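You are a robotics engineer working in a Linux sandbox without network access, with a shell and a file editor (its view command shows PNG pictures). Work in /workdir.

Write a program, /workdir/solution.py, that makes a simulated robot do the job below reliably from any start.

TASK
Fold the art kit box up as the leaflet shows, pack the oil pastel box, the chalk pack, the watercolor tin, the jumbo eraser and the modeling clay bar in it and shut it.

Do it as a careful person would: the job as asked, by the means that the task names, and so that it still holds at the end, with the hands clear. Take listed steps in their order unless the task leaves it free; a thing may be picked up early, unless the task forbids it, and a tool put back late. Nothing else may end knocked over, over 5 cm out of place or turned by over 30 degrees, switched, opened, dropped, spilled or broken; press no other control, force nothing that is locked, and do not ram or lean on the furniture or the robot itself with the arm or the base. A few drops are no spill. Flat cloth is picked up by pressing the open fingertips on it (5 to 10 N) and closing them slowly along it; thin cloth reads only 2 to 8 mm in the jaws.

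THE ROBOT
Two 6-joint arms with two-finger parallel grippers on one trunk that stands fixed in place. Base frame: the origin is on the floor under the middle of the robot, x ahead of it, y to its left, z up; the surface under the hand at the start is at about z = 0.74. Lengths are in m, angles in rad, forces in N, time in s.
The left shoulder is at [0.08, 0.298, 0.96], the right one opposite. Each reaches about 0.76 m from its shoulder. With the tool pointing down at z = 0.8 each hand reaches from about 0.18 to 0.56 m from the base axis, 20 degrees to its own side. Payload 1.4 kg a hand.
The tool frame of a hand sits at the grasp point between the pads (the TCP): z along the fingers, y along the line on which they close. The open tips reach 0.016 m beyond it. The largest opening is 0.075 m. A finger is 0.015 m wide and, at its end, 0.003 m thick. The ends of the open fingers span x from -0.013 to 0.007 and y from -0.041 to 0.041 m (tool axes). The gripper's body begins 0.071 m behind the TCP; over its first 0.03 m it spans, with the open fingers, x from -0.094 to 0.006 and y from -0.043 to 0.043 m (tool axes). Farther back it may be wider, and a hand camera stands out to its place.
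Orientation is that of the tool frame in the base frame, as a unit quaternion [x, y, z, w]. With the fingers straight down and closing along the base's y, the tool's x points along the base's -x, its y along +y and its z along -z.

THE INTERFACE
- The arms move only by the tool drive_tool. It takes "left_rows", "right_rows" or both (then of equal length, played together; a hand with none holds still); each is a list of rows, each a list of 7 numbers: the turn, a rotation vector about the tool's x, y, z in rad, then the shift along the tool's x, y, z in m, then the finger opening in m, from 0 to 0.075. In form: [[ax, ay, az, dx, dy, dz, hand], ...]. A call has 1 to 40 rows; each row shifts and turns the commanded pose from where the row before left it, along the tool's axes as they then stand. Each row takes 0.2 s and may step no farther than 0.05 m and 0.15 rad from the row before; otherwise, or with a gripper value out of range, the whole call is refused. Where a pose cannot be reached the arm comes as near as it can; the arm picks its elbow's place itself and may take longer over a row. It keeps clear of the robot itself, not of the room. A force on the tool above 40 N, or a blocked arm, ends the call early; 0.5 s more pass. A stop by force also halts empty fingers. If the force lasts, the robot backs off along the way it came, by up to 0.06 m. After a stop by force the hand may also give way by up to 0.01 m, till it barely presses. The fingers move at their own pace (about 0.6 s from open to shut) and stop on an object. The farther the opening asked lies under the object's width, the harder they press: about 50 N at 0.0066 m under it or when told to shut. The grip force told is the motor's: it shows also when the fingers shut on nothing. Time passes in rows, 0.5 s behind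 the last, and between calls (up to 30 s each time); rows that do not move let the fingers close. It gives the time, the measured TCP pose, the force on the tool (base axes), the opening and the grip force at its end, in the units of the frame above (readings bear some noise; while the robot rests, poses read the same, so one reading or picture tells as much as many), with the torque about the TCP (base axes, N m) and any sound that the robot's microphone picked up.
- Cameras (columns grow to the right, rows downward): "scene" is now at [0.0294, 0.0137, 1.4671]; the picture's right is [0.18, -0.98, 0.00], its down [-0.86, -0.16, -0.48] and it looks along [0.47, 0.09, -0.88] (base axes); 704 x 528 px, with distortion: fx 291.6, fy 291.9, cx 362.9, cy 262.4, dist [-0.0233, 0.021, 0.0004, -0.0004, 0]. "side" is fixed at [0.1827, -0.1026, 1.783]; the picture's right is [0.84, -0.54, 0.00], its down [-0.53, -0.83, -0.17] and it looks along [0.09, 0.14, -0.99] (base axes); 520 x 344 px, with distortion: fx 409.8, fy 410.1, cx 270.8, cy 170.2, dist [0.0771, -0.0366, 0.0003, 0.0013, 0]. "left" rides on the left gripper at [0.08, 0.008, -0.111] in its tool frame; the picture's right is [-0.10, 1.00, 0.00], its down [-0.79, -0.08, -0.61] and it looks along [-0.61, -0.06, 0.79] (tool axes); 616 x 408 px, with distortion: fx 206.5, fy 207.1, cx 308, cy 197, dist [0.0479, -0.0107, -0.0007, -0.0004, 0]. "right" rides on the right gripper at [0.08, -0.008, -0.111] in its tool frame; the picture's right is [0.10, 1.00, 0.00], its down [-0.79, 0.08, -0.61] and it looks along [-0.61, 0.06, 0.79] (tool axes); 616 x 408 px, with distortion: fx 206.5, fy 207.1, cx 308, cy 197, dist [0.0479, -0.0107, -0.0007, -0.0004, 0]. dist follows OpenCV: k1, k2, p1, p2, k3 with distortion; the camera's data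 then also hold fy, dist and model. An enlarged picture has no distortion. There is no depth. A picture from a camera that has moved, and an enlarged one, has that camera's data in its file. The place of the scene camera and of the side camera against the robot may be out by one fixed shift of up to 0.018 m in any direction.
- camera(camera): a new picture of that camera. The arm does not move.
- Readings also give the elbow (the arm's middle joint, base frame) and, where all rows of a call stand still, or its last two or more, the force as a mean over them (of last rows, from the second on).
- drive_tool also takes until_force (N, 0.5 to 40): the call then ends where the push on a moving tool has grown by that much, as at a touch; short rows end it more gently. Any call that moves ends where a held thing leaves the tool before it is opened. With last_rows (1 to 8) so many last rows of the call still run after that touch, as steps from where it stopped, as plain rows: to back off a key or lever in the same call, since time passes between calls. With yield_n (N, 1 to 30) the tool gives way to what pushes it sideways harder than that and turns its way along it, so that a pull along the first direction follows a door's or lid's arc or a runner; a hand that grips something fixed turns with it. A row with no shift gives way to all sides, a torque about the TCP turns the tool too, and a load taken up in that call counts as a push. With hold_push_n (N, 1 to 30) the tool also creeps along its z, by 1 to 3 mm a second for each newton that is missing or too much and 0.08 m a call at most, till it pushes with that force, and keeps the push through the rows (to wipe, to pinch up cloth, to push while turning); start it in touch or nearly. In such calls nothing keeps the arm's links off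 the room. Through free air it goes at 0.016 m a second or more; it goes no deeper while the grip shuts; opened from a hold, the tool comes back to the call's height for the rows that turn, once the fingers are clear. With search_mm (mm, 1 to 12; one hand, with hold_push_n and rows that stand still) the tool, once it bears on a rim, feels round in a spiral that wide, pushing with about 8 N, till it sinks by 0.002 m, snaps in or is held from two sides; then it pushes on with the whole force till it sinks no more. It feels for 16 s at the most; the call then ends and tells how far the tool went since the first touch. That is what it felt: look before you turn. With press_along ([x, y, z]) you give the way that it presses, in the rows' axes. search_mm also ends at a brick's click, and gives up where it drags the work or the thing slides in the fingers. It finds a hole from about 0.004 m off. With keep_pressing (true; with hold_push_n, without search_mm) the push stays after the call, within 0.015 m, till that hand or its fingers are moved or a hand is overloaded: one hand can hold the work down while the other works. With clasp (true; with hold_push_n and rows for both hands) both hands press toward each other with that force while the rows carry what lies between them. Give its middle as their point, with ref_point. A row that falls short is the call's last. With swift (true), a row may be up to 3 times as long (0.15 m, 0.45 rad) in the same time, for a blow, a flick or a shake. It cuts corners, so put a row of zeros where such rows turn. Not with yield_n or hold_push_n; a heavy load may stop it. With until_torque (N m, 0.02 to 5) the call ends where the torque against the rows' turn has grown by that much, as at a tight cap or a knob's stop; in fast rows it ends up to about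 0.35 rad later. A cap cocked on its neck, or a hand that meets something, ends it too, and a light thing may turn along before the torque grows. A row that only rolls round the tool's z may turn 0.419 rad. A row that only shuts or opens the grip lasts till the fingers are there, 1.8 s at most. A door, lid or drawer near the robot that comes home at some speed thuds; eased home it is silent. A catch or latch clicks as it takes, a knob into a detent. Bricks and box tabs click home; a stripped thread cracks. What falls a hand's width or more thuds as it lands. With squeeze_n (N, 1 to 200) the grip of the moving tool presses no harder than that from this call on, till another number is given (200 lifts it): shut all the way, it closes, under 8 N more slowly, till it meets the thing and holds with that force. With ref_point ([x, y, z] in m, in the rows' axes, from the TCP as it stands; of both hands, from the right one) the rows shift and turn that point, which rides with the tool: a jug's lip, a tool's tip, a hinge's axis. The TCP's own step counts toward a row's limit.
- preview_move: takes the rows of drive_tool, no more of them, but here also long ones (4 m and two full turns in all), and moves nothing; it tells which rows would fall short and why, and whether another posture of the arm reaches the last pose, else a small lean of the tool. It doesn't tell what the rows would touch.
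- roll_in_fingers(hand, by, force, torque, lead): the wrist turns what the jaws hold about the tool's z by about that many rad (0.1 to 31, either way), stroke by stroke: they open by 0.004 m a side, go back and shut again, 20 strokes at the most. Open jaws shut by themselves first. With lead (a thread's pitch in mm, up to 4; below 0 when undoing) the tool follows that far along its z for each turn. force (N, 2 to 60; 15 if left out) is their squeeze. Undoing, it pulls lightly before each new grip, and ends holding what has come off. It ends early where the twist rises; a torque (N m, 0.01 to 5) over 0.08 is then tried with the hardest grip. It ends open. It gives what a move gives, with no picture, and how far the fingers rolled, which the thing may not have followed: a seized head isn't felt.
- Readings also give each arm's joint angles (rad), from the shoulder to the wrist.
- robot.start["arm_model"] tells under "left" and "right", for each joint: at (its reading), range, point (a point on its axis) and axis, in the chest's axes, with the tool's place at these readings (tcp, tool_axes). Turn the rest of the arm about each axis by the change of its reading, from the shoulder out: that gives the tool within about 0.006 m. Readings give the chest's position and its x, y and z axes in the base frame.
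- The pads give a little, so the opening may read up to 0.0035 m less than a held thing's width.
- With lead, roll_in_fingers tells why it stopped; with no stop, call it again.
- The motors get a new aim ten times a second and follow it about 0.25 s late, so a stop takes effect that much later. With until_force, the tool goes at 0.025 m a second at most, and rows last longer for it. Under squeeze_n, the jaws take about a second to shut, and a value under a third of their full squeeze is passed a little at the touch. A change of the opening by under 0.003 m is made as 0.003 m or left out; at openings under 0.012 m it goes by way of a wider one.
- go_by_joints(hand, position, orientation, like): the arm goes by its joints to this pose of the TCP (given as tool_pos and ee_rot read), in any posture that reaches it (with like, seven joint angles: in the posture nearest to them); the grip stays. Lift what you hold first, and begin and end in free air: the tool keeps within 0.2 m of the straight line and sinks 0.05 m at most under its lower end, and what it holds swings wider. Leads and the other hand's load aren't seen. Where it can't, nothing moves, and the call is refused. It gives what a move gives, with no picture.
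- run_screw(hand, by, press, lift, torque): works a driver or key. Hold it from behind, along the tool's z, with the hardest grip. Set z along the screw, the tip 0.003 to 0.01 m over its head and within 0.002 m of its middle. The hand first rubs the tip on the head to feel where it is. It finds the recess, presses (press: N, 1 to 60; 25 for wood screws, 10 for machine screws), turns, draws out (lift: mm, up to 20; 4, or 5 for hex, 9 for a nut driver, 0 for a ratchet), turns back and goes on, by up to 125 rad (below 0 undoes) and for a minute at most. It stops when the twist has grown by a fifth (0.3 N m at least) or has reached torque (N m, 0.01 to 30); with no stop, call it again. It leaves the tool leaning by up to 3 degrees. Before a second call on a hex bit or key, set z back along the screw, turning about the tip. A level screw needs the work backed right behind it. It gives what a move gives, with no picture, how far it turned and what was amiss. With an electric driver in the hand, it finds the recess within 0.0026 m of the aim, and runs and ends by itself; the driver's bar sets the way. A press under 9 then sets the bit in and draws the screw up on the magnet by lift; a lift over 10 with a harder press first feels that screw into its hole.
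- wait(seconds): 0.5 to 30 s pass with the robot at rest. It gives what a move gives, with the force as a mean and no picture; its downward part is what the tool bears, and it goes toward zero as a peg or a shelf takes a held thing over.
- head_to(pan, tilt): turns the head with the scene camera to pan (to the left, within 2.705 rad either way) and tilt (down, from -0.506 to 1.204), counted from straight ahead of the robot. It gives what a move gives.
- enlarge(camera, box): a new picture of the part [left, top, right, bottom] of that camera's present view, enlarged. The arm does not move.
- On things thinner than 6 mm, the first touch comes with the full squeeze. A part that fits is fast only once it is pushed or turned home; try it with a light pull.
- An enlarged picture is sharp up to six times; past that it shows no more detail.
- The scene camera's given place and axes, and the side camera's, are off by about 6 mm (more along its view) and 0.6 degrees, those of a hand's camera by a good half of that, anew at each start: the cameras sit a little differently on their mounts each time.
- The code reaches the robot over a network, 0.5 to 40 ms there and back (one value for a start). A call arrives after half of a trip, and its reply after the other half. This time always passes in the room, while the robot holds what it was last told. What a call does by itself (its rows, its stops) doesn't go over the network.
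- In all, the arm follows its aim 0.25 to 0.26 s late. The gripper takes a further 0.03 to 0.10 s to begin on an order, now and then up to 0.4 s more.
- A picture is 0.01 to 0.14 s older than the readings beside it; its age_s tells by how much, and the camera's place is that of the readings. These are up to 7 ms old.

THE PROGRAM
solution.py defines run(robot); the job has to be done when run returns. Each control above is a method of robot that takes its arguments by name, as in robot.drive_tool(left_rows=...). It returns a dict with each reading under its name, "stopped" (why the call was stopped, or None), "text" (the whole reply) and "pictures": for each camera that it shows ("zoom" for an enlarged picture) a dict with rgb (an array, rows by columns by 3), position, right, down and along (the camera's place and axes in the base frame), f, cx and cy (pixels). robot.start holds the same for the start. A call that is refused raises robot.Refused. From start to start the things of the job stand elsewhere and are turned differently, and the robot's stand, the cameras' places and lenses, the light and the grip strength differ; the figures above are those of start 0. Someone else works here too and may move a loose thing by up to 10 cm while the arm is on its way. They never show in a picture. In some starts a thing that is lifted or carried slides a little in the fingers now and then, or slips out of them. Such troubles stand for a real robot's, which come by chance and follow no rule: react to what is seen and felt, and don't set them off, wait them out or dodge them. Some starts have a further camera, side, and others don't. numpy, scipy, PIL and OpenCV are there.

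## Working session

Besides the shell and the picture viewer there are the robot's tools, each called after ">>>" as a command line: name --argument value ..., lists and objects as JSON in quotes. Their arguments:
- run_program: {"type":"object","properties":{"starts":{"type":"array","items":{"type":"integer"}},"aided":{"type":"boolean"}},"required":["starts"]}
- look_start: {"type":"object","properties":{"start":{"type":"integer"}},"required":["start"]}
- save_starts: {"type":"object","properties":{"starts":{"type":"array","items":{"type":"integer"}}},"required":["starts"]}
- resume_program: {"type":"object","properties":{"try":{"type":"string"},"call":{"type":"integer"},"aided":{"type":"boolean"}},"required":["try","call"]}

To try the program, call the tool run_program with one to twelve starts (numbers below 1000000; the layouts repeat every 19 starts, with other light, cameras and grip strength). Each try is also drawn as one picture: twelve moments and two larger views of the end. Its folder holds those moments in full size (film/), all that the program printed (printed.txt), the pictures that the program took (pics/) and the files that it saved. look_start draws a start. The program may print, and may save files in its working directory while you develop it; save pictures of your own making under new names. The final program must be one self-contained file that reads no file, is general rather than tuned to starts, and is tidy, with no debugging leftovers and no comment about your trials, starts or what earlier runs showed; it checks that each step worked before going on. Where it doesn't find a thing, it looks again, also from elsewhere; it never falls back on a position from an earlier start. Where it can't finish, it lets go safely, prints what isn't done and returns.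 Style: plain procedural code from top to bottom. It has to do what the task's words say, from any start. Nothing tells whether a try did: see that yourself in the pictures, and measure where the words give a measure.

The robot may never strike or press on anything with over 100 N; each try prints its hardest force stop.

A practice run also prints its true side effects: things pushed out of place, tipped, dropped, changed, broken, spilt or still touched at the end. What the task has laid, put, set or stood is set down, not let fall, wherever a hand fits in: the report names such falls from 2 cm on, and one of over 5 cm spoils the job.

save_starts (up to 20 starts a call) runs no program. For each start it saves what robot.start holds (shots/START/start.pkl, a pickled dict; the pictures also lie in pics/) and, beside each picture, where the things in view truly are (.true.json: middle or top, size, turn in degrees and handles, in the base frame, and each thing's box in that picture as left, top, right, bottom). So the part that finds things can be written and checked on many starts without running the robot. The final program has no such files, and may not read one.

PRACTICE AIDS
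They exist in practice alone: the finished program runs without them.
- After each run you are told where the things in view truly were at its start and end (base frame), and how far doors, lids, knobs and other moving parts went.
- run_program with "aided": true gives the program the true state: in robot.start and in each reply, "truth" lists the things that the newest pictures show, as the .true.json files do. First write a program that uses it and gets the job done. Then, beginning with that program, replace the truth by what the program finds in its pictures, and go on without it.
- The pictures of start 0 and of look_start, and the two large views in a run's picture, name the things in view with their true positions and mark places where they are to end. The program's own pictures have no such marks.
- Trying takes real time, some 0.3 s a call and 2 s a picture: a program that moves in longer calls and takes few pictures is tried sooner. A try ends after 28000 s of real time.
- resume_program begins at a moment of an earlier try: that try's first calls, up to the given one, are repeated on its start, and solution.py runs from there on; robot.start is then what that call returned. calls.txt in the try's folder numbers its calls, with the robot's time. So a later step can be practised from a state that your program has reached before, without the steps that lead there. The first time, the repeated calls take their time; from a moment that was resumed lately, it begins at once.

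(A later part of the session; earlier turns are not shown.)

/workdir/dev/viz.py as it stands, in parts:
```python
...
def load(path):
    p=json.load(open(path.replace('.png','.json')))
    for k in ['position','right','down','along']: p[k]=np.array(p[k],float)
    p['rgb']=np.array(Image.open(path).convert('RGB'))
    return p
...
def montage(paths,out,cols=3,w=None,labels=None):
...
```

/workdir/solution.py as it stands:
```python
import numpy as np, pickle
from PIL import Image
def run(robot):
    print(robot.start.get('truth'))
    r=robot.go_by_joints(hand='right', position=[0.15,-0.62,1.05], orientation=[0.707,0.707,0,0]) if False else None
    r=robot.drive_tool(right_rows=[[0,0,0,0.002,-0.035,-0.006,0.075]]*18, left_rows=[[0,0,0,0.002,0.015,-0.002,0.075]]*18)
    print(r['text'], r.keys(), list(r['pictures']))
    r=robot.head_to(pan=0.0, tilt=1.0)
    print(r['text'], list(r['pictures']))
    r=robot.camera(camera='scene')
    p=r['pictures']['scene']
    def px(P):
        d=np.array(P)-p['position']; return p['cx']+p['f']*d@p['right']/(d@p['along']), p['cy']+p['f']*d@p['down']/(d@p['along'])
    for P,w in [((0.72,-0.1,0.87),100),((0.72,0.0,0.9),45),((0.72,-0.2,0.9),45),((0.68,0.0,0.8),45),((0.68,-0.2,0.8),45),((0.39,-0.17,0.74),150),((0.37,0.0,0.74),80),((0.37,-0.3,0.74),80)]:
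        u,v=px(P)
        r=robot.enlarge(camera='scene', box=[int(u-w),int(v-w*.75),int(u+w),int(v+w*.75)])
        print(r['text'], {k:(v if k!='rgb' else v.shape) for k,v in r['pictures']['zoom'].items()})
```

View /tmp/a.png

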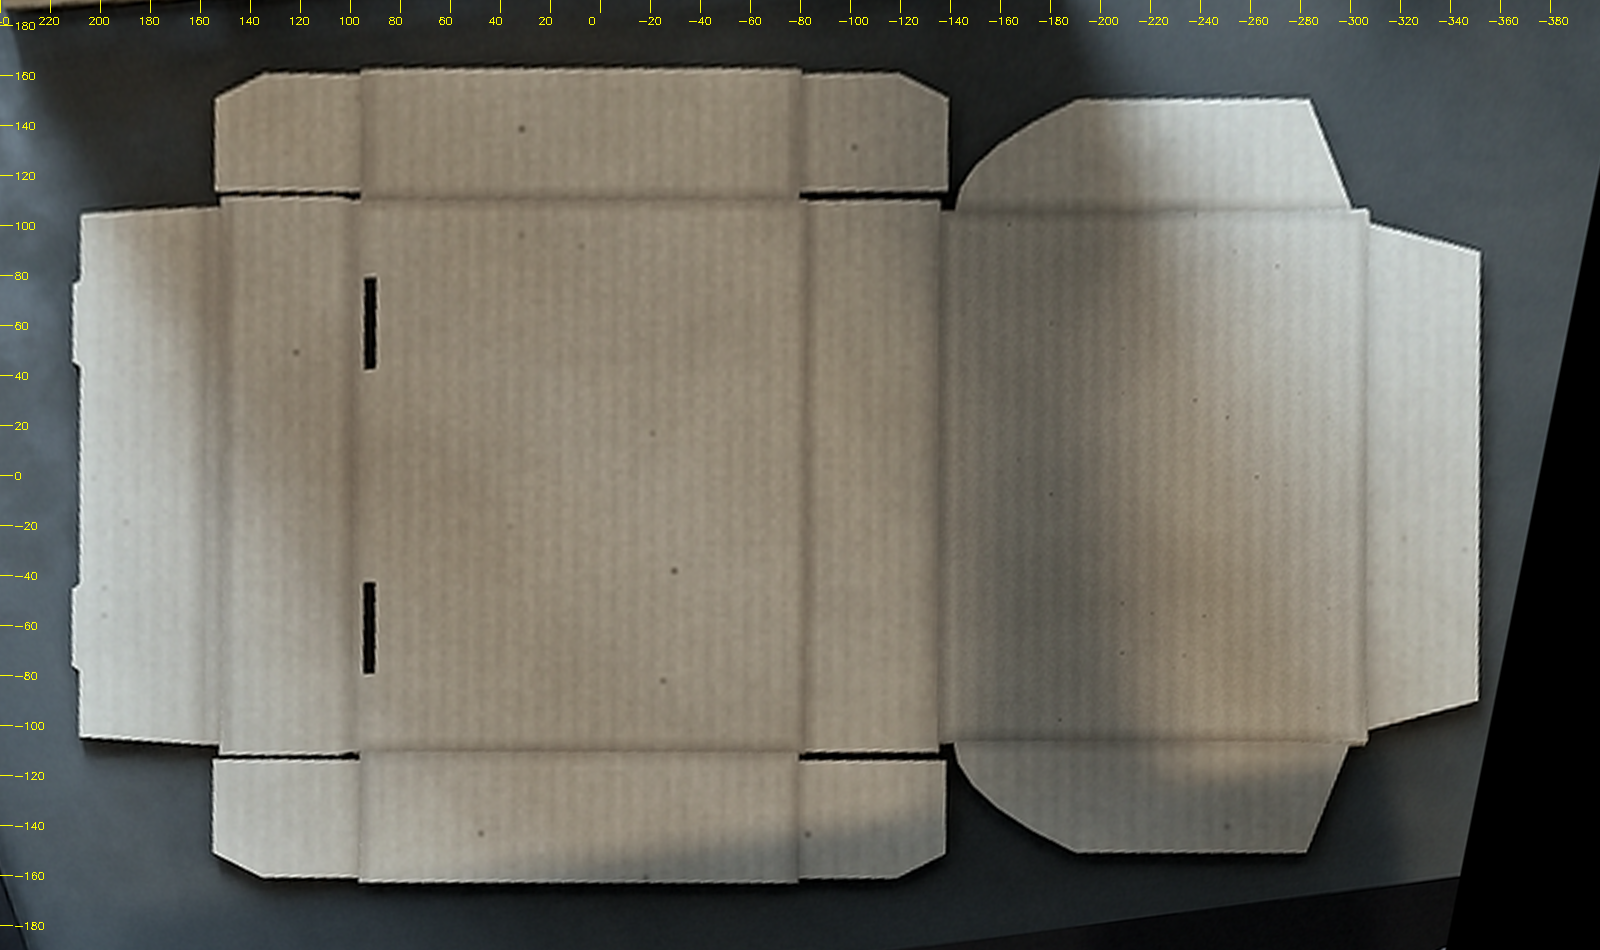

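```bash
cd /workdir; python3 - <<'E'
import pickle, numpy as np
from scipy.spatial.transform import Rotation as Rot
np.set_printoptions(precision=4,suppress=True)
out={'left':[], 'right':[]}
for i in range(19):
    s=pickle.load(open(f'shots/{i}/start.pkl','rb'))
    for h in ['left','right']:
        m=s['arm_model'][h]; at=np.array(m['at']); P=np.array(m['point']); A=np.array(m['axis'])
        tcp=np.array(m['tcp']); R=np.array(m['tool_axes']).T
        ref=np.array([0,0,0,np.pi/2,np.pi/2,np.pi/2,0])
        for j in [0,1,3,4,5,6]:
            r=Rot.from_rotvec(A[j]/np.linalg.norm(A[j])*(ref[j]-at[j])).as_matrix()
            tcp=P[j]+r@(tcp-P[j]); R=r@R
            for k in range(j+1,7): P[k]=P[j]+r@(P[k]-P[j]); A[k]=r@A[k]
        out[h].append(np.vstack([P,A,tcp,R.T]))
for h in out: print(h); print(np.mean(out[h],0)); print(np.std(out[h],0).max())
E
```

```text
left
[[ 0.06    0.3    -0.0409]
 [ 0.08    0.3    -0.    ]
 [ 0.08    0.3    -0.    ]
 [ 0.08    0.3     0.264 ]
 [ 0.325   0.3     0.324 ]
 [ 0.3645  0.3     0.25  ]
 [ 0.325   0.3     0.2147]
 [ 0.      0.     -1.    ]
 [ 0.      1.      0.    ]
 [ 0.      0.      0.    ]
 [ 0.      1.      0.    ]
 [ 0.      1.      0.    ]
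 [ 1.      0.     -0.    ]
 [ 0.      0.      1.    ]
 [ 0.281   0.3     0.0837]
 [-1.      0.      0.    ]
 [ 0.      1.     -0.    ]
 [-0.     -0.     -1.    ]]
9.834971470138514e-05
right
[[ 0.06   -0.3    -0.0409]
 [ 0.08   -0.3    -0.    ]
 [ 0.08   -0.3    -0.    ]
 [ 0.08   -0.3     0.264 ]
 [ 0.325  -0.3     0.324 ]
 [ 0.3645 -0.3     0.25  ]
 [ 0.325  -0.3     0.2147]
 [ 0.      0.      1.    ]
 [ 0.      1.      0.    ]
 [ 0.      0.      0.    ]
 [ 0.      1.      0.    ]
 [ 0.      1.      0.    ]
 [-1.      0.     -0.0001]
 [ 0.0001  0.     -1.    ]
 [ 0.281  -0.3     0.0837]
 [-1.     -0.     -0.    ]
 [-0.      1.     -0.    ]
 [ 0.0001  0.     -1.    ]]
8.013259432901405e-05
```

```bash
cd /workdir; cat > dev/kin.py <<'E'
import numpy as np
from scipy.spatial.transform import Rotation as Rot
SIGN={'right':np.array([1,1,1,1,1,1.]),'left':np.array([-1,1,1,1,-1,-1.])}
BASE={'right':np.array([0.06,-0.3,0.96]),'left':np.array([0.06,0.3,0.96])}
LO=np.array([-2.583,-1.536,0.035,-1.536,0.035,-2.059]); HI=np.array([3.019,2.059,3.054,1.536,3.107,2.059])
def rx(a): c,s=np.cos(a),np.sin(a); return np.array([[1,0,0],[0,c,-s],[0,s,c]])
def ry(a): c,s=np.cos(a),np.sin(a); return np.array([[c,0,s],[0,1,0],[-s,0,c]])
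def rz(a): c,s=np.cos(a),np.sin(a); return np.array([[c,-s,0],[s,c,0],[0,0,1]])
def pose(R,p):
    T=np.eye(4); T[:3,:3]=R; T[:3,3]=p; return T
def chain(hand,q):
    """joint points, joint axes, tool pose"""
    s=SIGN[hand]
    R1=rz(s[0]*q[0]); sh=BASE[hand]+R1@[0.02,0,0]
    R2=R1@ry(q[1]); el=sh+R2@[0,0,0.264]
    R3=R2@ry(q[2]); wr=el+R3@[-0.06,0,0.245]
    R4=R3@ry(q[3]); w=wr+R4@[0,0,0.074]
    R5=R4@rx(s[4]*(q[4]-np.pi/2)); R6=R5@rz(s[5]*q[5])
    tcp=w+R6@[0.044,0,0.1663]
    pts=np.array([BASE[hand],sh,el,wr,w,w]); ax=np.array([[0,0,s[0]],R1[:,1],R1[:,1],R1[:,1],s[4]*R4[:,0],s[5]*R5[:,2]])
    return pts,ax,pose(R6,tcp)
def fk(hand,q): return chain(hand,q)[2]
def ik(hand,T):
    s=SIGN[hand]; R=T[:3,:3]; w=T[:3,3]-R@[0.044,0,0.1663]-BASE[hand]
    a1=np.arctan2(w[1],w[0]); M=rz(-a1)@R
    a5=-np.arcsin(np.clip(M[1,2],-1,1)); pit=np.arctan2(M[0,2],M[2,2])%(2*np.pi); a6=np.arctan2(M[1,0],M[1,1])
    r=np.hypot(w[0],w[1])-0.02-0.074*np.sin(pit); z=w[2]-0.074*np.cos(pit)
    L1=0.264; L2=np.hypot(0.245,0.06); off=np.arctan2(0.06,0.245)
    c=(r*r+z*z-L1*L1-L2*L2)/(2*L1*L2)
    if abs(c)>1: return None
    b=np.arccos(c); q2=np.arctan2(r,z)-np.arctan2(L2*np.sin(b),L1+L2*np.cos(b)); q3=b+off
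    return np.array([s[0]*a1,q2,q3,pit-q2-q3,s[4]*a5+np.pi/2,s[5]*a6])
def margin(hand,T):
    q=ik(hand,T)
    if q is None: return -1.
    return min((q-LO).min(),(HI-q).min(),q[2]-0.24-0.15)
def joints(r,hand): return np.delete(np.array(r[hand+'_joint angles']),2)
def read(r,hand): return pose(Rot.from_quat(r[hand+'_ee_rot']).as_matrix(),r[hand+'_tool_pos'])
def tool(p,z,x):
    z=np.array(z,float); z/=np.linalg.norm(z); x=np.array(x,float); x=x-z*(x@z); x/=np.linalg.norm(x)
    return pose(np.column_stack([x,np.cross(z,x),z]),p)
E
python3 - <<'E'
import sys; sys.path.insert(0,'/workdir/dev')
from kin import *
import pickle
np.set_printoptions(precision=4,suppress=True)
for i in [0,1,5]:
    s=pickle.load(open(f'/workdir/shots/{i}/start.pkl','rb'))
    for h in ['left','right']:
        q=joints(s,h); T=fk(h,q); M=read(s,h)
        print(T[:3,3]-M[:3,3], Rot.from_matrix(T[:3,:3].T@M[:3,:3]).as_rotvec(), ik(h,M)-q)
q=np.array([.3,.5,1.4,.7,1.1,.8])
for h in ['left','right']: print(ik(h,fk(h,q)))
# check signs against arm_model
s=pickle.load(open(f'/workdir/shots/0/start.pkl','rb'))
for h in ['left','right']: print(chain(h,joints(s,h))[1]-np.delete(np.array(s['arm_model'][h]['axis']),2,0))
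E
```

```text
[-0.      0.0002 -0.0001] [0.0011 0.001  0.0001] [-0.      0.0011 -0.0014  0.0012 -0.0012 -0.0001]
[ 0.0001  0.0001 -0.0006] [-0.0006  0.0001 -0.001 ] [-0.0001 -0.0009 -0.0009  0.0014 -0.0005 -0.0011]
[-0.0001  0.0001 -0.0002] [ 0.0004 -0.0019 -0.002 ] [-0.0005 -0.001   0.0002 -0.0005 -0.0014  0.0015]
[-0.0001 -0.0003 -0.0001] [ 0.     -0.0019 -0.001 ] [ 0.0011 -0.0004 -0.0003 -0.001   0.001   0.0001]
[ 0.0001 -0.0004 -0.0002] [-0.0015 -0.0002 -0.    ] [-0.0002 -0.0004 -0.0004  0.0012  0.0014 -0.0002]
[-0.0004 -0.     -0.0003] [-0.0003 -0.0012  0.    ] [-0.0006  0.0003 -0.0016  0.0003  0.0006 -0.0005]
[0.3 0.5 1.4 0.7 1.1 0.8]
[0.3 0.5 1.4 0.7 1.1 0.8]
[[ 0.      0.      0.    ]
 [-0.0001  0.      0.    ]
 [-0.0001  0.      0.    ]
 [-0.0001  0.      0.    ]
 [ 0.     -0.     -0.0004]
 [ 0.0004 -0.0004  0.    ]]
[[ 0.      0.      0.    ]
 [-0.0003 -0.0003  0.    ]
 [-0.0003 -0.0003  0.    ]
 [-0.0003 -0.0003  0.    ]
 [ 0.0003 -0.0003  0.0005]
 [ 0.0005 -0.0011  0.    ]]
```

```bash
cd /workdir; cat > dev/lib.py <<'E'
import pickle, time
np.set_printoptions(precision=4,suppress=True,linewidth=200)
S={}; LOG=[]
HANDS=('left','right')
def begin(robot):
    S['robot']=robot; S['r']=robot.start; S['cmd']={h:read(robot.start,h) for h in HANDS}
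    S['open']={h:min(0.075,robot.start[h+'_gripper_width']) for h in HANDS}; S['truth']={}; note('start',robot.start,{})
def note(name,r,kw):
    if 'left_tool_pos' in r: S['r']=r
    for t in r.get('truth') or []: S['truth'][t['name'].replace('art kit box ','')]=t
    LOG.append(dict(name=name,kw=kw,cmd={h:S['cmd'][h].copy() for h in HANDS},r={k:v for k,v in r.items() if k!='pictures'}))
def save():
    pickle.dump(LOG,open('log.pkl','wb'))
def call(name,**kw):
    r=getattr(S['robot'],name)(**kw); note(name,r,kw); return r
def between(A,B,t):
    return pose(A[:3,:3]@Rot.from_rotvec(t*Rot.from_matrix(A[:3,:3].T@B[:3,:3]).as_rotvec()).as_matrix(),A[:3,3]+t*(B[:3,3]-A[:3,3]))
def gap(A,B): return np.linalg.norm(A[:3,3]-B[:3,3]), Rot.from_matrix(A[:3,:3].T@B[:3,:3]).magnitude()
def drive(left=None,right=None,step=0.03,turn=0.13,lw=None,rw=None,hold=0,**kw):
    """left/right: pose or list of poses (equal length)"""
    paths={h:(p if isinstance(p,list) else [p]) for h,p in (('left',left),('right',right)) if p is not None}
    for h,w in (('left',lw),('right',rw)):
        if w is not None: S['open'][h]=w
    n=max(len(p) for p in paths.values()); cur={h:S['cmd'][h] for h in paths}; seq=[]
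    for i in range(n):
        tgt={h:p[min(i,len(p)-1)] for h,p in paths.items()}
        k=max(1,max(int(np.ceil(max(gap(cur[h],tgt[h])[0]/step,gap(cur[h],tgt[h])[1]/turn))) for h in paths))
        for j in range(1,k+1): seq.append({h:between(cur[h],tgt[h],j/k) for h in paths})
        cur=tgt
    seq+= [seq[-1]]*hold
    for a in range(0,len(seq),40):
        rows={h:[] for h in paths}
        for s in seq[a:a+40]:
            for h in paths:
                D=np.linalg.inv(S['cmd'][h])@s[h]
                rows[h].append([float(x) for x in [*Rot.from_matrix(D[:3,:3]).as_rotvec(),*D[:3,3],S['open'][h]]]); S['cmd'][h]=s[h]
        r=call('drive_tool',**{h+'_rows':v for h,v in rows.items()},**kw)
        odd=[l for l in r['text'].split('\n') if not any(l.startswith(x) for x in ('time','left_','right_','chest','head pan','left joints allow','right joints allow'))]
        if odd or r['stopped']: print('   !',r['stopped'],odd)
        if r['stopped'] or any('out of reach' in l for l in odd):
            for h in paths: S['cmd'][h]=read(r,h)
            break
    return r
def show(tag,hands=HANDS):
    r=S['r']
    for h in hands:
        M=read(r,h); C=S['cmd'][h]
        print(f"{len(LOG)-1} t={r['time']} {tag} {h[0]} p={M[:3,3]} err={np.round((M[:3,3]-C[:3,3])*1000,1)} rot={np.round(np.degrees(Rot.from_matrix(M[:3,:3]@C[:3,:3].T).as_rotvec()),1)} F={r[h+'_force']} w={r[h+'_gripper_width']}")
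def project(p,P):
    d=np.asarray(P,float)-p['position']
    z=d@p['along']; x=d@p['right']/z; y=d@p['down']/z
    if p.get('dist') is not None:
        k1,k2,p1,p2,k3=p['dist']; r2=x*x+y*y; s=1+k1*r2+k2*r2*r2+k3*r2**3
        x,y=x*s+2*p1*x*y+p2*(r2+2*x*x), y*s+p1*(r2+2*y*y)+2*p2*x*y
    return np.stack([p['cx']+p['f']*x,p['cy']+p.get('fy',p['f'])*y],-1)
def snap(cam):
    p=call('camera',camera=cam)['pictures'][cam]; S[cam]=p; return p
def zoom(cam,P,half):
    p=S.get(cam) or snap(cam); u,v=project(p,P); w=half*p['f']/((np.array(P)-p['position'])@p['along']); H,W=p['rgb'].shape[:2]; h=w*H/W
    u=np.clip(u,w,W-w); v=np.clip(v,h,H-h)
    return call('enlarge',camera=cam,box=[int(u-w),int(v-h),int(u+w),int(v+h)])['pictures']['zoom']
def angles(tag=''):
    r=S['r']; T={t['name'].replace('art kit box ',''):t for t in LOG[-1]['r'].get('truth') or []}
    b=T.get('art kit box',{})
    print(len(LOG)-1,tag,b.get('centre'),b.get('yaw'),b.get('tilt'),{''.join(w[0] for w in n.split()):t['now'] for n,t in T.items() if 'now' in t})
E
cat > dev/build.sh <<'E'
#!/bin/bash
cd /workdir; cat dev/kin.py dev/lib.py "$@" > solution.py; python3 -m py_compile solution.py
E
chmod +x dev/build.sh
cat > dev/e1.py <<'E'
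def run(robot):
    import os; print(os.getcwd(), os.listdir('.'))
    begin(robot); show('start')
    call('head_to',pan=0.0,tilt=1.0)
    L=tool([0.3,0.35,0.95],[0,0,-1],[-1,0,0])
    R=tool([0.36,-0.1,0.88],[0,0,-1],[-1,0,0])
    drive(L,R); show('moved')
    for k in range(3):
        drive(L,R); show('again')
    drive(L,R,hold=10); show('long')
    for d in [0.002,0.004,0.006,0.008,0.006,0.004,0.002,0,-0.002]:
        T=R.copy(); T[:3,3]+=[d,d,d]; drive(right=T); show(f'd{d}',['right'])
    # side views of the gripper
    for z,x,w in [([0,1,0],[0,0,1],0.075),([0,1,0],[-1,0,0],0.075),([0,1,0],[-1,0,0],0.0),([0,1,0],[0,0,1],0.0)]:
        R=tool([0.30,0.08,1.08],np.array(z)+[0.3,0,0.1],np.array(x)+[0,0,0.0]);
        a=np.array([0.30,0.0,1.08])-[0.0365,0,1.4727]; a/=np.linalg.norm(a)
        R=tool([0.30,0.05,1.08],[0,1,0],-a if x[2] else np.cross([0,1,0],a)); print(ik('right',R))
        drive(right=R,rw=w); show('pose',['right'])
        snap('scene'); zoom('scene',R[:3,3]-0.09*R[:3,2],0.16); zoom('scene',R[:3,3]-0.03*R[:3,2],0.08); snap('right')
    save()
E
dev/build.sh dev/e1.py; python3 - <<'E'
import sys; sys.path.insert(0,'/workdir/dev')
from kin import *
a=np.array([0.30,0.0,1.08])-[0.0365,0,1.4727]; a/=np.linalg.norm(a)
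for x in [-a,np.cross([0,1,0],a)]:
    print(x,ik('right',tool([0.30,0.05,1.08],[0,1,0],x)))
E
```

```text
[-0.55718639 -0.          0.83038746] [ 0.60700856  0.18117101  2.40324317 -1.01361785  0.60700856  2.55059903]
[-0.83038746  0.         -0.55718639] [ 0.58635342  0.05912023  2.24324909 -0.731573    0.58635342  0.97980271]
```

```bash
cd /workdir; sed -i 's/-a if x\[2\] else/a if x[2] else/' dev/e1.py; dev/build.sh dev/e1.py
```

```text
(no output)
```

>>> run_program --starts '[9]' --aided true

```text
start 9: the program ran to its end; ended at 26 s after 35 calls; force stops 0; side effects: none; picture: runs/003_start9/film.png
truly, at the start (base frame, m): art kit box middle [0.394, -0.123, 0.741], turned 172.0 degrees; oil pastel box middle [0.494, 0.243, 0.754], turned -76.0 degrees; art kit box inside top [0.394, -0.125, 0.743], turned 172.0 degrees; chalk pack middle [0.416, 0.239, 0.755], turned -80.0 degrees; watercolor tin middle [0.347, 0.213, 0.753], turned -76.0 degrees; jumbo eraser middle [0.281, 0.212, 0.754], turned -80.0 degrees; modeling clay bar middle [0.227, 0.188, 0.755], turned -76.0 degrees; art kit box right side middle [0.257, -0.105, 0.741], turned to 0.0 degrees (shut 90.0, open 0.0); art kit box right front ear middle [0.273, 0.012, 0.741], turned to -0.0 degrees (shut 90.0, open 0.0); art kit box front wall middle [0.41, -0.006, 0.741], turned to -0.0 degrees (shut 90.0, open 0.0); art kit box wall top middle [0.414, 0.024, 0.741], turned to -0.0 degrees (shut 90.0, open 0.0); supplies mat middle [0.366, 0.223, 0.742], turned -78.0 degrees; art kit box right back ear middle [0.242, -0.221, 0.741], turned to 0.0 degrees (shut 90.0, open 0.0); art kit box inner wall middle [0.418, 0.053, 0.741], turned to -0.0 degrees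 (shut 90.0, open 0.0); art kit box back wall middle [0.378, -0.24, 0.741], turned to -0.0 degrees (shut 90.0, open 0.0); art kit box left front ear middle [0.546, -0.025, 0.741], turned to -0.0 degrees (shut 90.0, open 0.0)
truly, at the end (base frame, m): art kit box middle [0.394, -0.123, 0.741], turned 172.0 degrees; oil pastel box middle [0.494, 0.243, 0.754], turned -76.0 degrees; art kit box inside top [0.394, -0.125, 0.743], turned 172.0 degrees; chalk pack middle [0.416, 0.239, 0.755], turned -80.0 degrees; watercolor tin middle [0.347, 0.213, 0.753], turned -76.0 degrees; jumbo eraser middle [0.281, 0.212, 0.754], turned -80.0 degrees; modeling clay bar middle [0.227, 0.188, 0.755], turned -76.0 degrees; supplies mat middle [0.366, 0.223, 0.742], turned -78.0 degrees; art kit box right front ear middle [0.273, 0.012, 0.741], turned to -0.0 degrees (shut 90.0, open 0.0); art kit box wall top middle [0.414, 0.024, 0.741], turned to -0.0 degrees (shut 90.0, open 0.0); art kit box inner wall middle [0.418, 0.053, 0.741], turned to -0.0 degrees (shut 90.0, open 0.0); art kit box front wall middle [0.41, -0.006, 0.741], turned to -0.0 degrees (shut 90.0, open 0.0); art kit box right side middle [0.257, -0.105, 0.741], turned to 0.0 degrees (shut 90.0, open 0.0); art kit box left front ear middle [0.546, -0.025, 0.741], turned to -0.0 degrees (shut 90.0, open 0.0); green school t-shirt middle [0.678, 0.244, 0.772], its own corners (two of the hem, then the upper outer ends) [[0.599, 0.24, 0.741], [0.671, 0.248, 0.741], [0.727, 0.146, 0.741], [0.623, 0.321, 0.741]], the middle of its top edge [0.762, 0.221, 0.745], 20% lying open; art kit box right back ear middle [0.242, -0.221, 0.741], turned to 0.0 degrees (shut 90.0, open 0.0)
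truly, parts that move: art kit box right side turns from 90 (shut) to 0 (open) degrees: 0 at the start, 0 to 0 on the way, 0 at the end; art kit box right front ear turns from 90 (shut) to 0 (open) degrees: -0 at the start, -0 to -0 on the way, -0 at the end; art kit box front wall turns from 90 (shut) to 0 (open) degrees: -0 at the start, -0 to -0 on the way, -0 at the end; art kit box wall top turns from 90 (shut) to 0 (open) degrees: -0 at the start, -0 to -0 on the way, -0 at the end; art kit box right back ear turns from 90 (shut) to 0 (open) degrees: 0 at the start, 0 to 0 on the way, 0 at the end; art kit box inner wall turns from 90 (shut) to 0 (open) degrees: -0 at the start, -0 to -0 on the way, -0 at the end; art kit box back wall turns from 90 (shut) to 0 (open) degrees: -0 at the start, -0 to -0 on the way, -0 at the end; art kit box left front ear turns from 90 (shut) to 0 (open) degrees: -0 at the start, -0 to -0 on the way, -0 at the end
=[1.4, -0.4, -0.2] w=0.0751
3 t=3.6 again r p=[ 0.3564 -0.1002  0.8815] err=[-3.6 -0.2  1.5] rot=[-0.3  0.2 -0.1] F=[-3.6, -1.8, -0.1] w=0.0751
4 t=4.3 again l p=[0.3008 0.3494 0.9503] err=[ 0.8 -0.6  0.3] rot=[0.1 0.2 0.2] F=[1.4, -0.3, 0.3] w=0.0751
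4 t=4.3 again r p=[ 0.3564 -0.1002  0.8815] err=[-3.6 -0.2  1.5] rot=[-0.3  0.2 -0.1] F=[-3.8, -1.0, -0.3] w=0.0751
5 t=5.0 again l p=[0.3008 0.3494 0.9503] err=[ 0.8 -0.6  0.3] rot=[0.1 0.2 0.2] F=[0.4, -0.3, 1.1] w=0.0751
5 t=5.0 again r p=[ 0.3565 -0.1002  0.8815] err=[-3.5 -0.2  1.5] rot=[-0.3  0.2 -0.1] F=[-2.9, -1.3, -0.4] w=0.0751
6 t=7.7 long l p=[0.3008 0.3495 0.9503] err=[ 0.8 -0.5  0.3] rot=[0.1 0.2 0.2] F=[0.6, 0.0, 0.7] w=0.0751
6 t=7.7 long r p=[ 0.3567 -0.1002  0.8815] err=[-3.3 -0.2  1.5] rot=[-0.3  0.2 -0.1] F=[-3.3, -1.5, -1.2] w=0.0751
7 t=8.5 d0.002 r p=[ 0.361  -0.0978  0.8833] err=[-1.   0.2  1.3] rot=[ 0.  -0.3 -0.1] F=[-4.5, -2.0, -0.8] w=0.0751
8 t=9.2 d0.004 r p=[ 0.3631 -0.0966  0.8852] err=[-0.9 -0.6  1.2] rot=[ 0.1 -0.3 -0.1] F=[-4.4, -2.0, -1.1] w=0.0751
9 t=9.9 d0.006 r p=[ 0.3646 -0.0951  0.8877] err=[-1.4 -1.1  1.7] rot=[ 0.1 -0.3 -0.1] F=[-6.3, -3.6, -0.8] w=0.0751
10 t=10.6 d0.008 r p=[ 0.3672 -0.0938  0.8898] err=[-0.8 -1.8  1.8] rot=[ 0.1 -0.3 -0.1] F=[-5.1, -3.9, -1.0] w=0.0751
11 t=11.3 d0.006 r p=[ 0.3676 -0.0936  0.8897] err=[1.6 0.4 3.7] rot=[ 0.2 -0.5 -0.1] F=[2.4, 1.5, 1.4] w=0.0751
12 t=12.1 d0.004 r p=[ 0.3645 -0.096   0.8857] err=[0.5 0.  1.7] rot=[-0.2  0.  -0.1] F=[5.1, 3.1, 0.9] w=0.0751
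13 t=12.8 d0.002 r p=[ 0.3621 -0.0975  0.8809] err=[ 0.1  0.5 -1.1] rot=[-0.3  0.3 -0.1] F=[3.7, 3.3, 0.2] w=0.0751
14 t=13.5 d0 r p=[ 0.3592 -0.1001  0.8758] err=[-0.8 -0.1 -4.2] rot=[-0.6  0.7 -0.1] F=[3.1, 2.5, 0.3] w=0.0751
15 t=14.2 d-0.002 r p=[ 0.3572 -0.1016  0.8744] err=[-0.8  0.4 -3.6] rot=[-0.5  0.6 -0.1] F=[3.3, 3.5, 0.2] w=0.0751
[ 0.7059 -0.154   2.3914 -0.6666  0.7059 -0.591 ]
16 t=18.5 pose r p=[0.2964 0.0492 1.0766] err=[-3.6 -0.8 -3.4] rot=[-0.5  1.3  0. ] F=[-3.7, -2.2, 0.4] w=0.0751
[ 0.5864  0.0591  2.2432 -0.7316  0.5864  0.9798]
21 t=21.7 pose r p=[0.2983 0.0507 1.0797] err=[-1.7  0.7 -0.3] rot=[-0.2 -0.1 -0.3] F=[-4.1, -1.1, -1.3] w=0.0751
[ 0.5864  0.0591  2.2432 -0.7316  0.5864  0.9798]
26 t=23.1 pose r p=[0.2976 0.0508 1.0801] err=[-2.4  0.8  0.1] rot=[-0.2 -0.2  0.1] F=[-2.0, -0.9, -0.8] w=0.0
[ 0.7059 -0.154   2.3914 -0.6666  0.7059 -0.591 ]
31 t=26.3 pose r p=[0.3023 0.0506 1.0787] err=[ 2.3  0.6 -1.3] rot=[-0.1  1.1  0.1] F=[2.7, 0.7, 1.8] w=0.0
```

```bash
cd /workdir; R=$(ls -d runs/* | tail -1); ls $R $R/pics | grep -v json | tr '\n' ' '; cat $R/printed.txt
```

```text
runs/003_start9: calls.txt film film.png log.pkl pics printed.txt solution.py  runs/003_start9/pics: 000_left.png 000_right.png 000_scene.png 000_side.png 020_scene.png 021_zoom.png 022_zoom.png 023_right.png 025_scene.png 026_zoom.png 027_zoom.png 028_right.png 030_scene.png 031_zoom.png 032_zoom.png 033_right.png 035_scene.png 036_zoom.png 037_zoom.png 038_right.png /workdir/runs/003_start9 ['.link', 'solution.py', 'printed.txt', 'pics']
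0 t=0.0 start l p=[0.3092 0.2442 1.0016] err=[0. 0. 0.] rot=[0. 0. 0.] F=[-0.6, 0.9, 0.1] w=0.0751
0 t=0.0 start r p=[ 0.2692 -0.0509  0.9523] err=[0. 0. 0.] rot=[0. 0. 0.] F=[0.1, 0.5, 0.8] w=0.0751
2 t=2.9 moved l p=[0.3014 0.3491 0.9506] err=[ 1.4 -0.9  0.6] rot=[0.2 0.1 0.1] F=[4.8, 2.4, 2.1] w=0.0751
2 t=2.9 moved r p=[ 0.3563 -0.1002  0.8814] err=[-3.7 -0.2  1.4] rot=[-0.3  0.2 -0.1] F=[-4.7, -2.3, -0.1] w=0.0751
3 t=3.6 again l p=[0.3009 0.3495 0.9503] err=[ 0.9 -0.5  0.3] rot=[0.1 0.2 0.2] F=[1.4, -0.4, -0.2] w=0.0751
3 t=3.6 again r p=[ 0.3564 -0.1002  0.8815] err=[-3.6 -0.2  1.5] rot=[-0.3  0.2 -0.1] F=[-3.6, -1.8, -0.1] w=0.0751
4 t=4.3 again l p=[0.3008 0.3494 0.9503] err=[ 0.8 -0.6  0.3] rot=[0.1 0.2 0.2] F=[1.4, -0.3, 0.3] w=0.0751
4 t=4.3 again r p=[ 0.3564 -0.1002  0.8815] err=[-3.6 -0.2  1.5] rot=[-0.3  0.2 -0.1] F=[-3.8, -1.0, -0.3] w=0.0751
5 t=5.0 again l p=[0.3008 0.3494 0.9503] err=[ 0.8 -0.6  0.3] rot=[0.1 0.2 0.2] F=[0.4, -0.3, 1.1] w=0.0751
5 t=5.0 again r p=[ 0.3565 -0.1002  0.8815] err=[-3.5 -0.2  1.5] rot=[-0.3  0.2 -0.1] F=[-2.9, -1.3, -0.4] w=0.0751
6 t=7.7 long l p=[0.3008 0.3495 0.9503] err=[ 0.8 -0.5  0.3] rot=[0.1 0.2 0.2] F=[0.6, 0.0, 0.7] w=0.0751
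6 t=7.7 long r p=[ 0.3567 -0.1002  0.8815] err=[-3.3 -0.2  1.5] rot=[-0.3  0.2 -0.1] F=[-3.3, -1.5, -1.2] w=0.0751
7 t=8.5 d0.002 r p=[ 0.361  -0.0978  0.8833] err=[-1.   0.2  1.3] rot=[ 0.  -0.3 -0.1] F=[-4.5, -2.0, -0.8] w=0.0751
8 t=9.2 d0.004 r p=[ 0.3631 -0.0966  0.8852] err=[-0.9 -0.6  1.2] rot=[ 0.1 -0.3 -0.1] F=[-4.4, -2.0, -1.1] w=0.0751
9 t=9.9 d0.006 r p=[ 0.3646 -0.0951  0.8877] err=[-1.4 -1.1  1.7] rot=[ 0.1 -0.3 -0.1] F=[-6.3, -3.6, -0.8] w=0.0751
10 t=10.6 d0.008 r p=[ 0.3672 -0.0938  0.8898] err=[-0.8 -1.8  1.8] rot=[ 0.1 -0.3 -0.1] F=[-5.1, -3.9, -1.0] w=0.0751
11 t=11.3 d0.006 r p=[ 0.3676 -0.0936  0.8897] err=[1.6 0.4 3.7] rot=[ 0.2 -0.5 -0.1] F=[2.4, 1.5, 1.4] w=0.0751
12 t=12.1 d0.004 r p=[ 0.3645 -0.096   0.8857] err=[0.5 0.  1.7] rot=[-0.2  0.  -0.1] F=[5.1, 3.1, 0.9] w=0.0751
13 t=12.8 d0.002 r p=[ 0.3621 -0.0975  0.8809] err=[ 0.1  0.5 -1.1] rot=[-0.3  0.3 -0.1] F=[3.7, 3.3, 0.2] w=0.0751
14 t=13.5 d0 r p=[ 0.3592 -0.1001  0.8758] err=[-0.8 -0.1 -4.2] rot=[-0.6  0.7 -0.1] F=[3.1, 2.5, 0.3] w=0.0751
15 t=14.2 d-0.002 r p=[ 0.3572 -0.1016  0.8744] err=[-0.8  0.4 -3.6] rot=[-0.5  0.6 -0.1] F=[3.3, 3.5, 0.2] w=0.0751
[ 0.7059 -0.154   2.3914 -0.6666  0.7059 -0.591 ]
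16 t=18.5 pose r p=[0.2964 0.0492 1.0766] err=[-3.6 -0.8 -3.4] rot=[-0.5  1.3  0. ] F=[-3.7, -2.2, 0.4] w=0.0751
[ 0.5864  0.0591  2.2432 -0.7316  0.5864  0.9798]
21 t=21.7 pose r p=[0.2983 0.0507 1.0797] err=[-1.7  0.7 -0.3] rot=[-0.2 -0.1 -0.3] F=[-4.1, -1.1, -1.3] w=0.0751
[ 0.5864  0.0591  2.2432 -0.7316  0.5864  0.9798]
26 t=23.1 pose r p=[0.2976 0.0508 1.0801] err=[-2.4  0.8  0.1] rot=[-0.2 -0.2  0.1] F=[-2.0, -0.9, -0.8] w=0.0
[ 0.7059 -0.154   2.3914 -0.6666  0.7059 -0.591 ]
31 t=26.3 pose r p=[0.3023 0.0506 1.0787] err=[ 2.3  0.6 -1.3] rot=[-0.1  1.1  0.1] F=[2.7, 0.7, 1.8] w=0.0
```

```bash
cd /workdir; python3 - <<'E'
import sys; sys.path.insert(0,'/workdir/dev')
from viz import *
R='runs/003_start9/pics/'
montage([R+f for f in ['021_zoom.png','026_zoom.png','031_zoom.png','036_zoom.png']],'/tmp/a.png',2)
E
```

```text
(no output)
```

View /tmp/a.png

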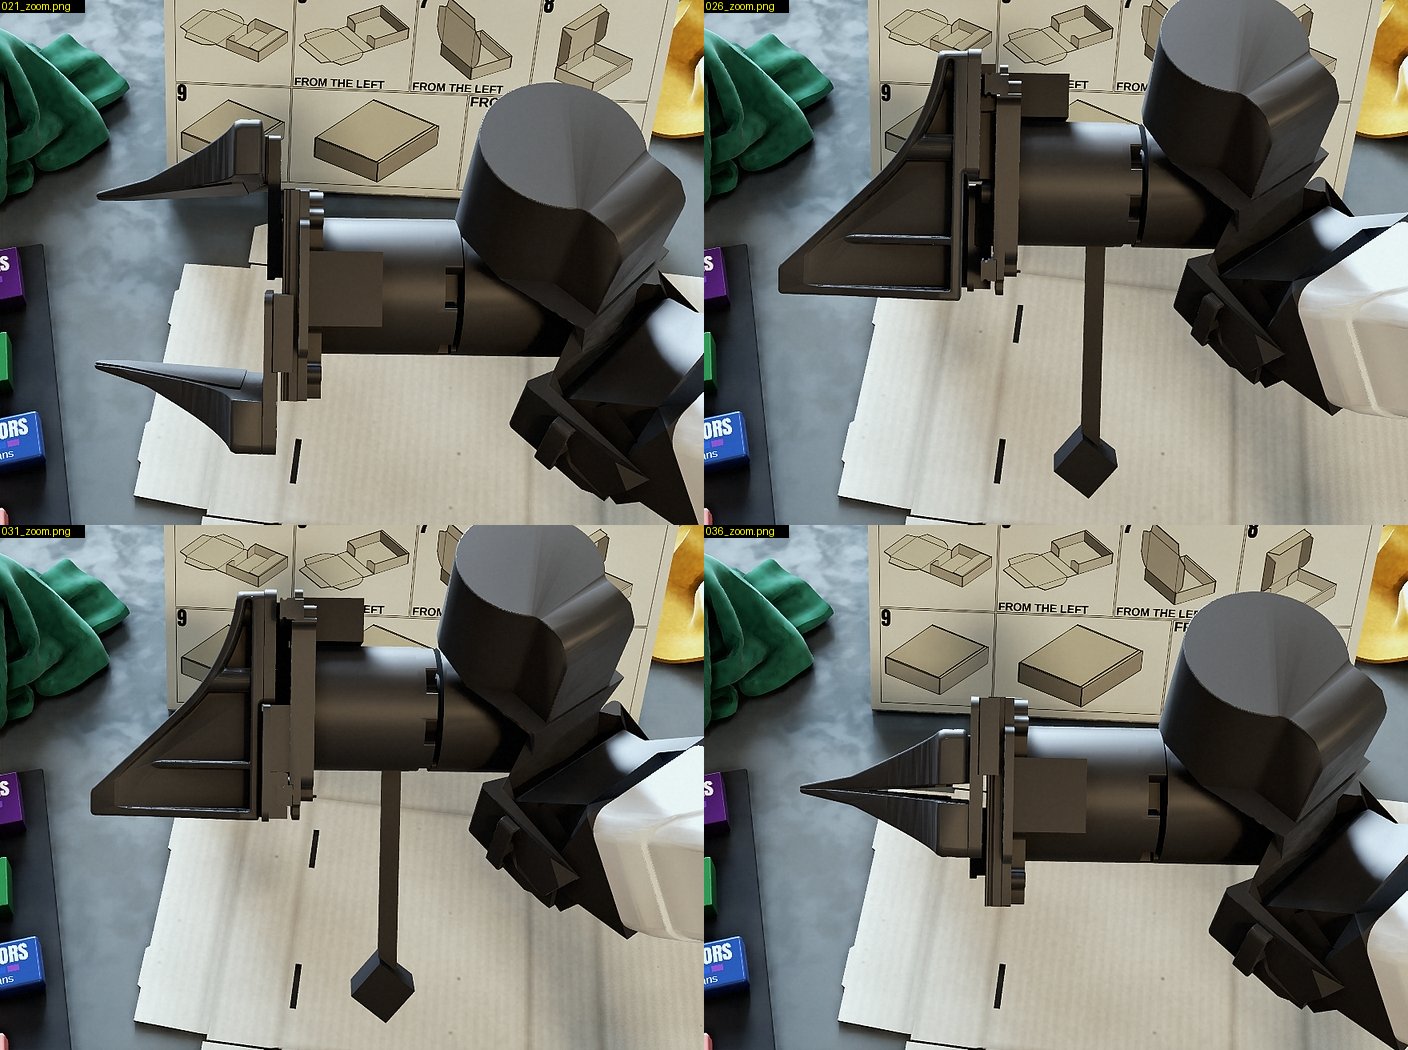

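```bash
cd /workdir
cat >> dev/lib.py <<'E'
_out=[]
def print(*a):
    _out.append(' '.join(str(x) for x in a)); open('out.txt','w').write('\n'.join(_out)+'\n')
def boxframe():
    t=S['truth']['art kit box']; a=np.radians(t['yaw']-180)
    return pose(rz(a),[t['centre'][0],t['centre'][1],0.740])
PARK={'left':tool([0.28,0.40,0.97],[0,0,-1],[-1,0,0]),'right':tool([0.27,-0.52,0.97],[0,0,-1],[-0.8,0.6,0])}
E
cat > dev/e2.py <<'E'
def run(robot):
    begin(robot); B=boxframe()
    call('head_to',pan=-0.2,tilt=1.1)
    drive(PARK['left'],PARK['right'],step=0.045)
    snap('scene'); zoom('scene',(B@[0,-0.08,0,1])[:3],0.33)
    rng=np.random.default_rng(1)
    for h in ['right','left']:
        n=0
        while n<14:
            p=(B@[rng.uniform(-0.1,0.16),rng.uniform(-0.25,0.2) if h=='right' else rng.uniform(-0.1,0.25),rng.uniform(0.09,0.16),1])[:3]
            R=Rot.from_rotvec([*rng.uniform(-0.6,0.6,2),0]).as_matrix()@rz(rng.uniform(-2,2))@ry(np.pi)
            T=pose(R,p)
            if margin(h,T)<0.1: continue
            cam=T@[0.08,0,-0.111,1]; d=R@[-0.25,0,0.97]; hit=np.linalg.inv(B)@[*(cam[:3]+d*(0.74-cam[2])/d[2]),1]
            if d[2]>-0.7 or abs(hit[0])>0.1 or not -0.2<hit[1]<0.12: continue
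            if (np.linalg.inv(B)@T@[-0.094,0,-0.08,1])[0]>0.2 or (np.linalg.inv(B)@T@[-0.044,0,-0.2,1])[0]>0.2: continue
            if min(margin(h,between(S['cmd'][h],T,t)) for t in np.linspace(0,1,12))<0.03: continue
            drive(**{h:T},step=0.045,turn=0.145); snap(h); show('',[h]); n+=1
        q=ik(h,PARK[h])
        call('go_by_joints',hand=h,position=list(PARK[h][:3,3]),orientation=list(Rot.from_matrix(PARK[h][:3,:3]).as_quat())); S['cmd'][h]=PARK[h]; show('park',[h])
    save()
E
dev/build.sh dev/e2.py
```

```text
(no output)
```

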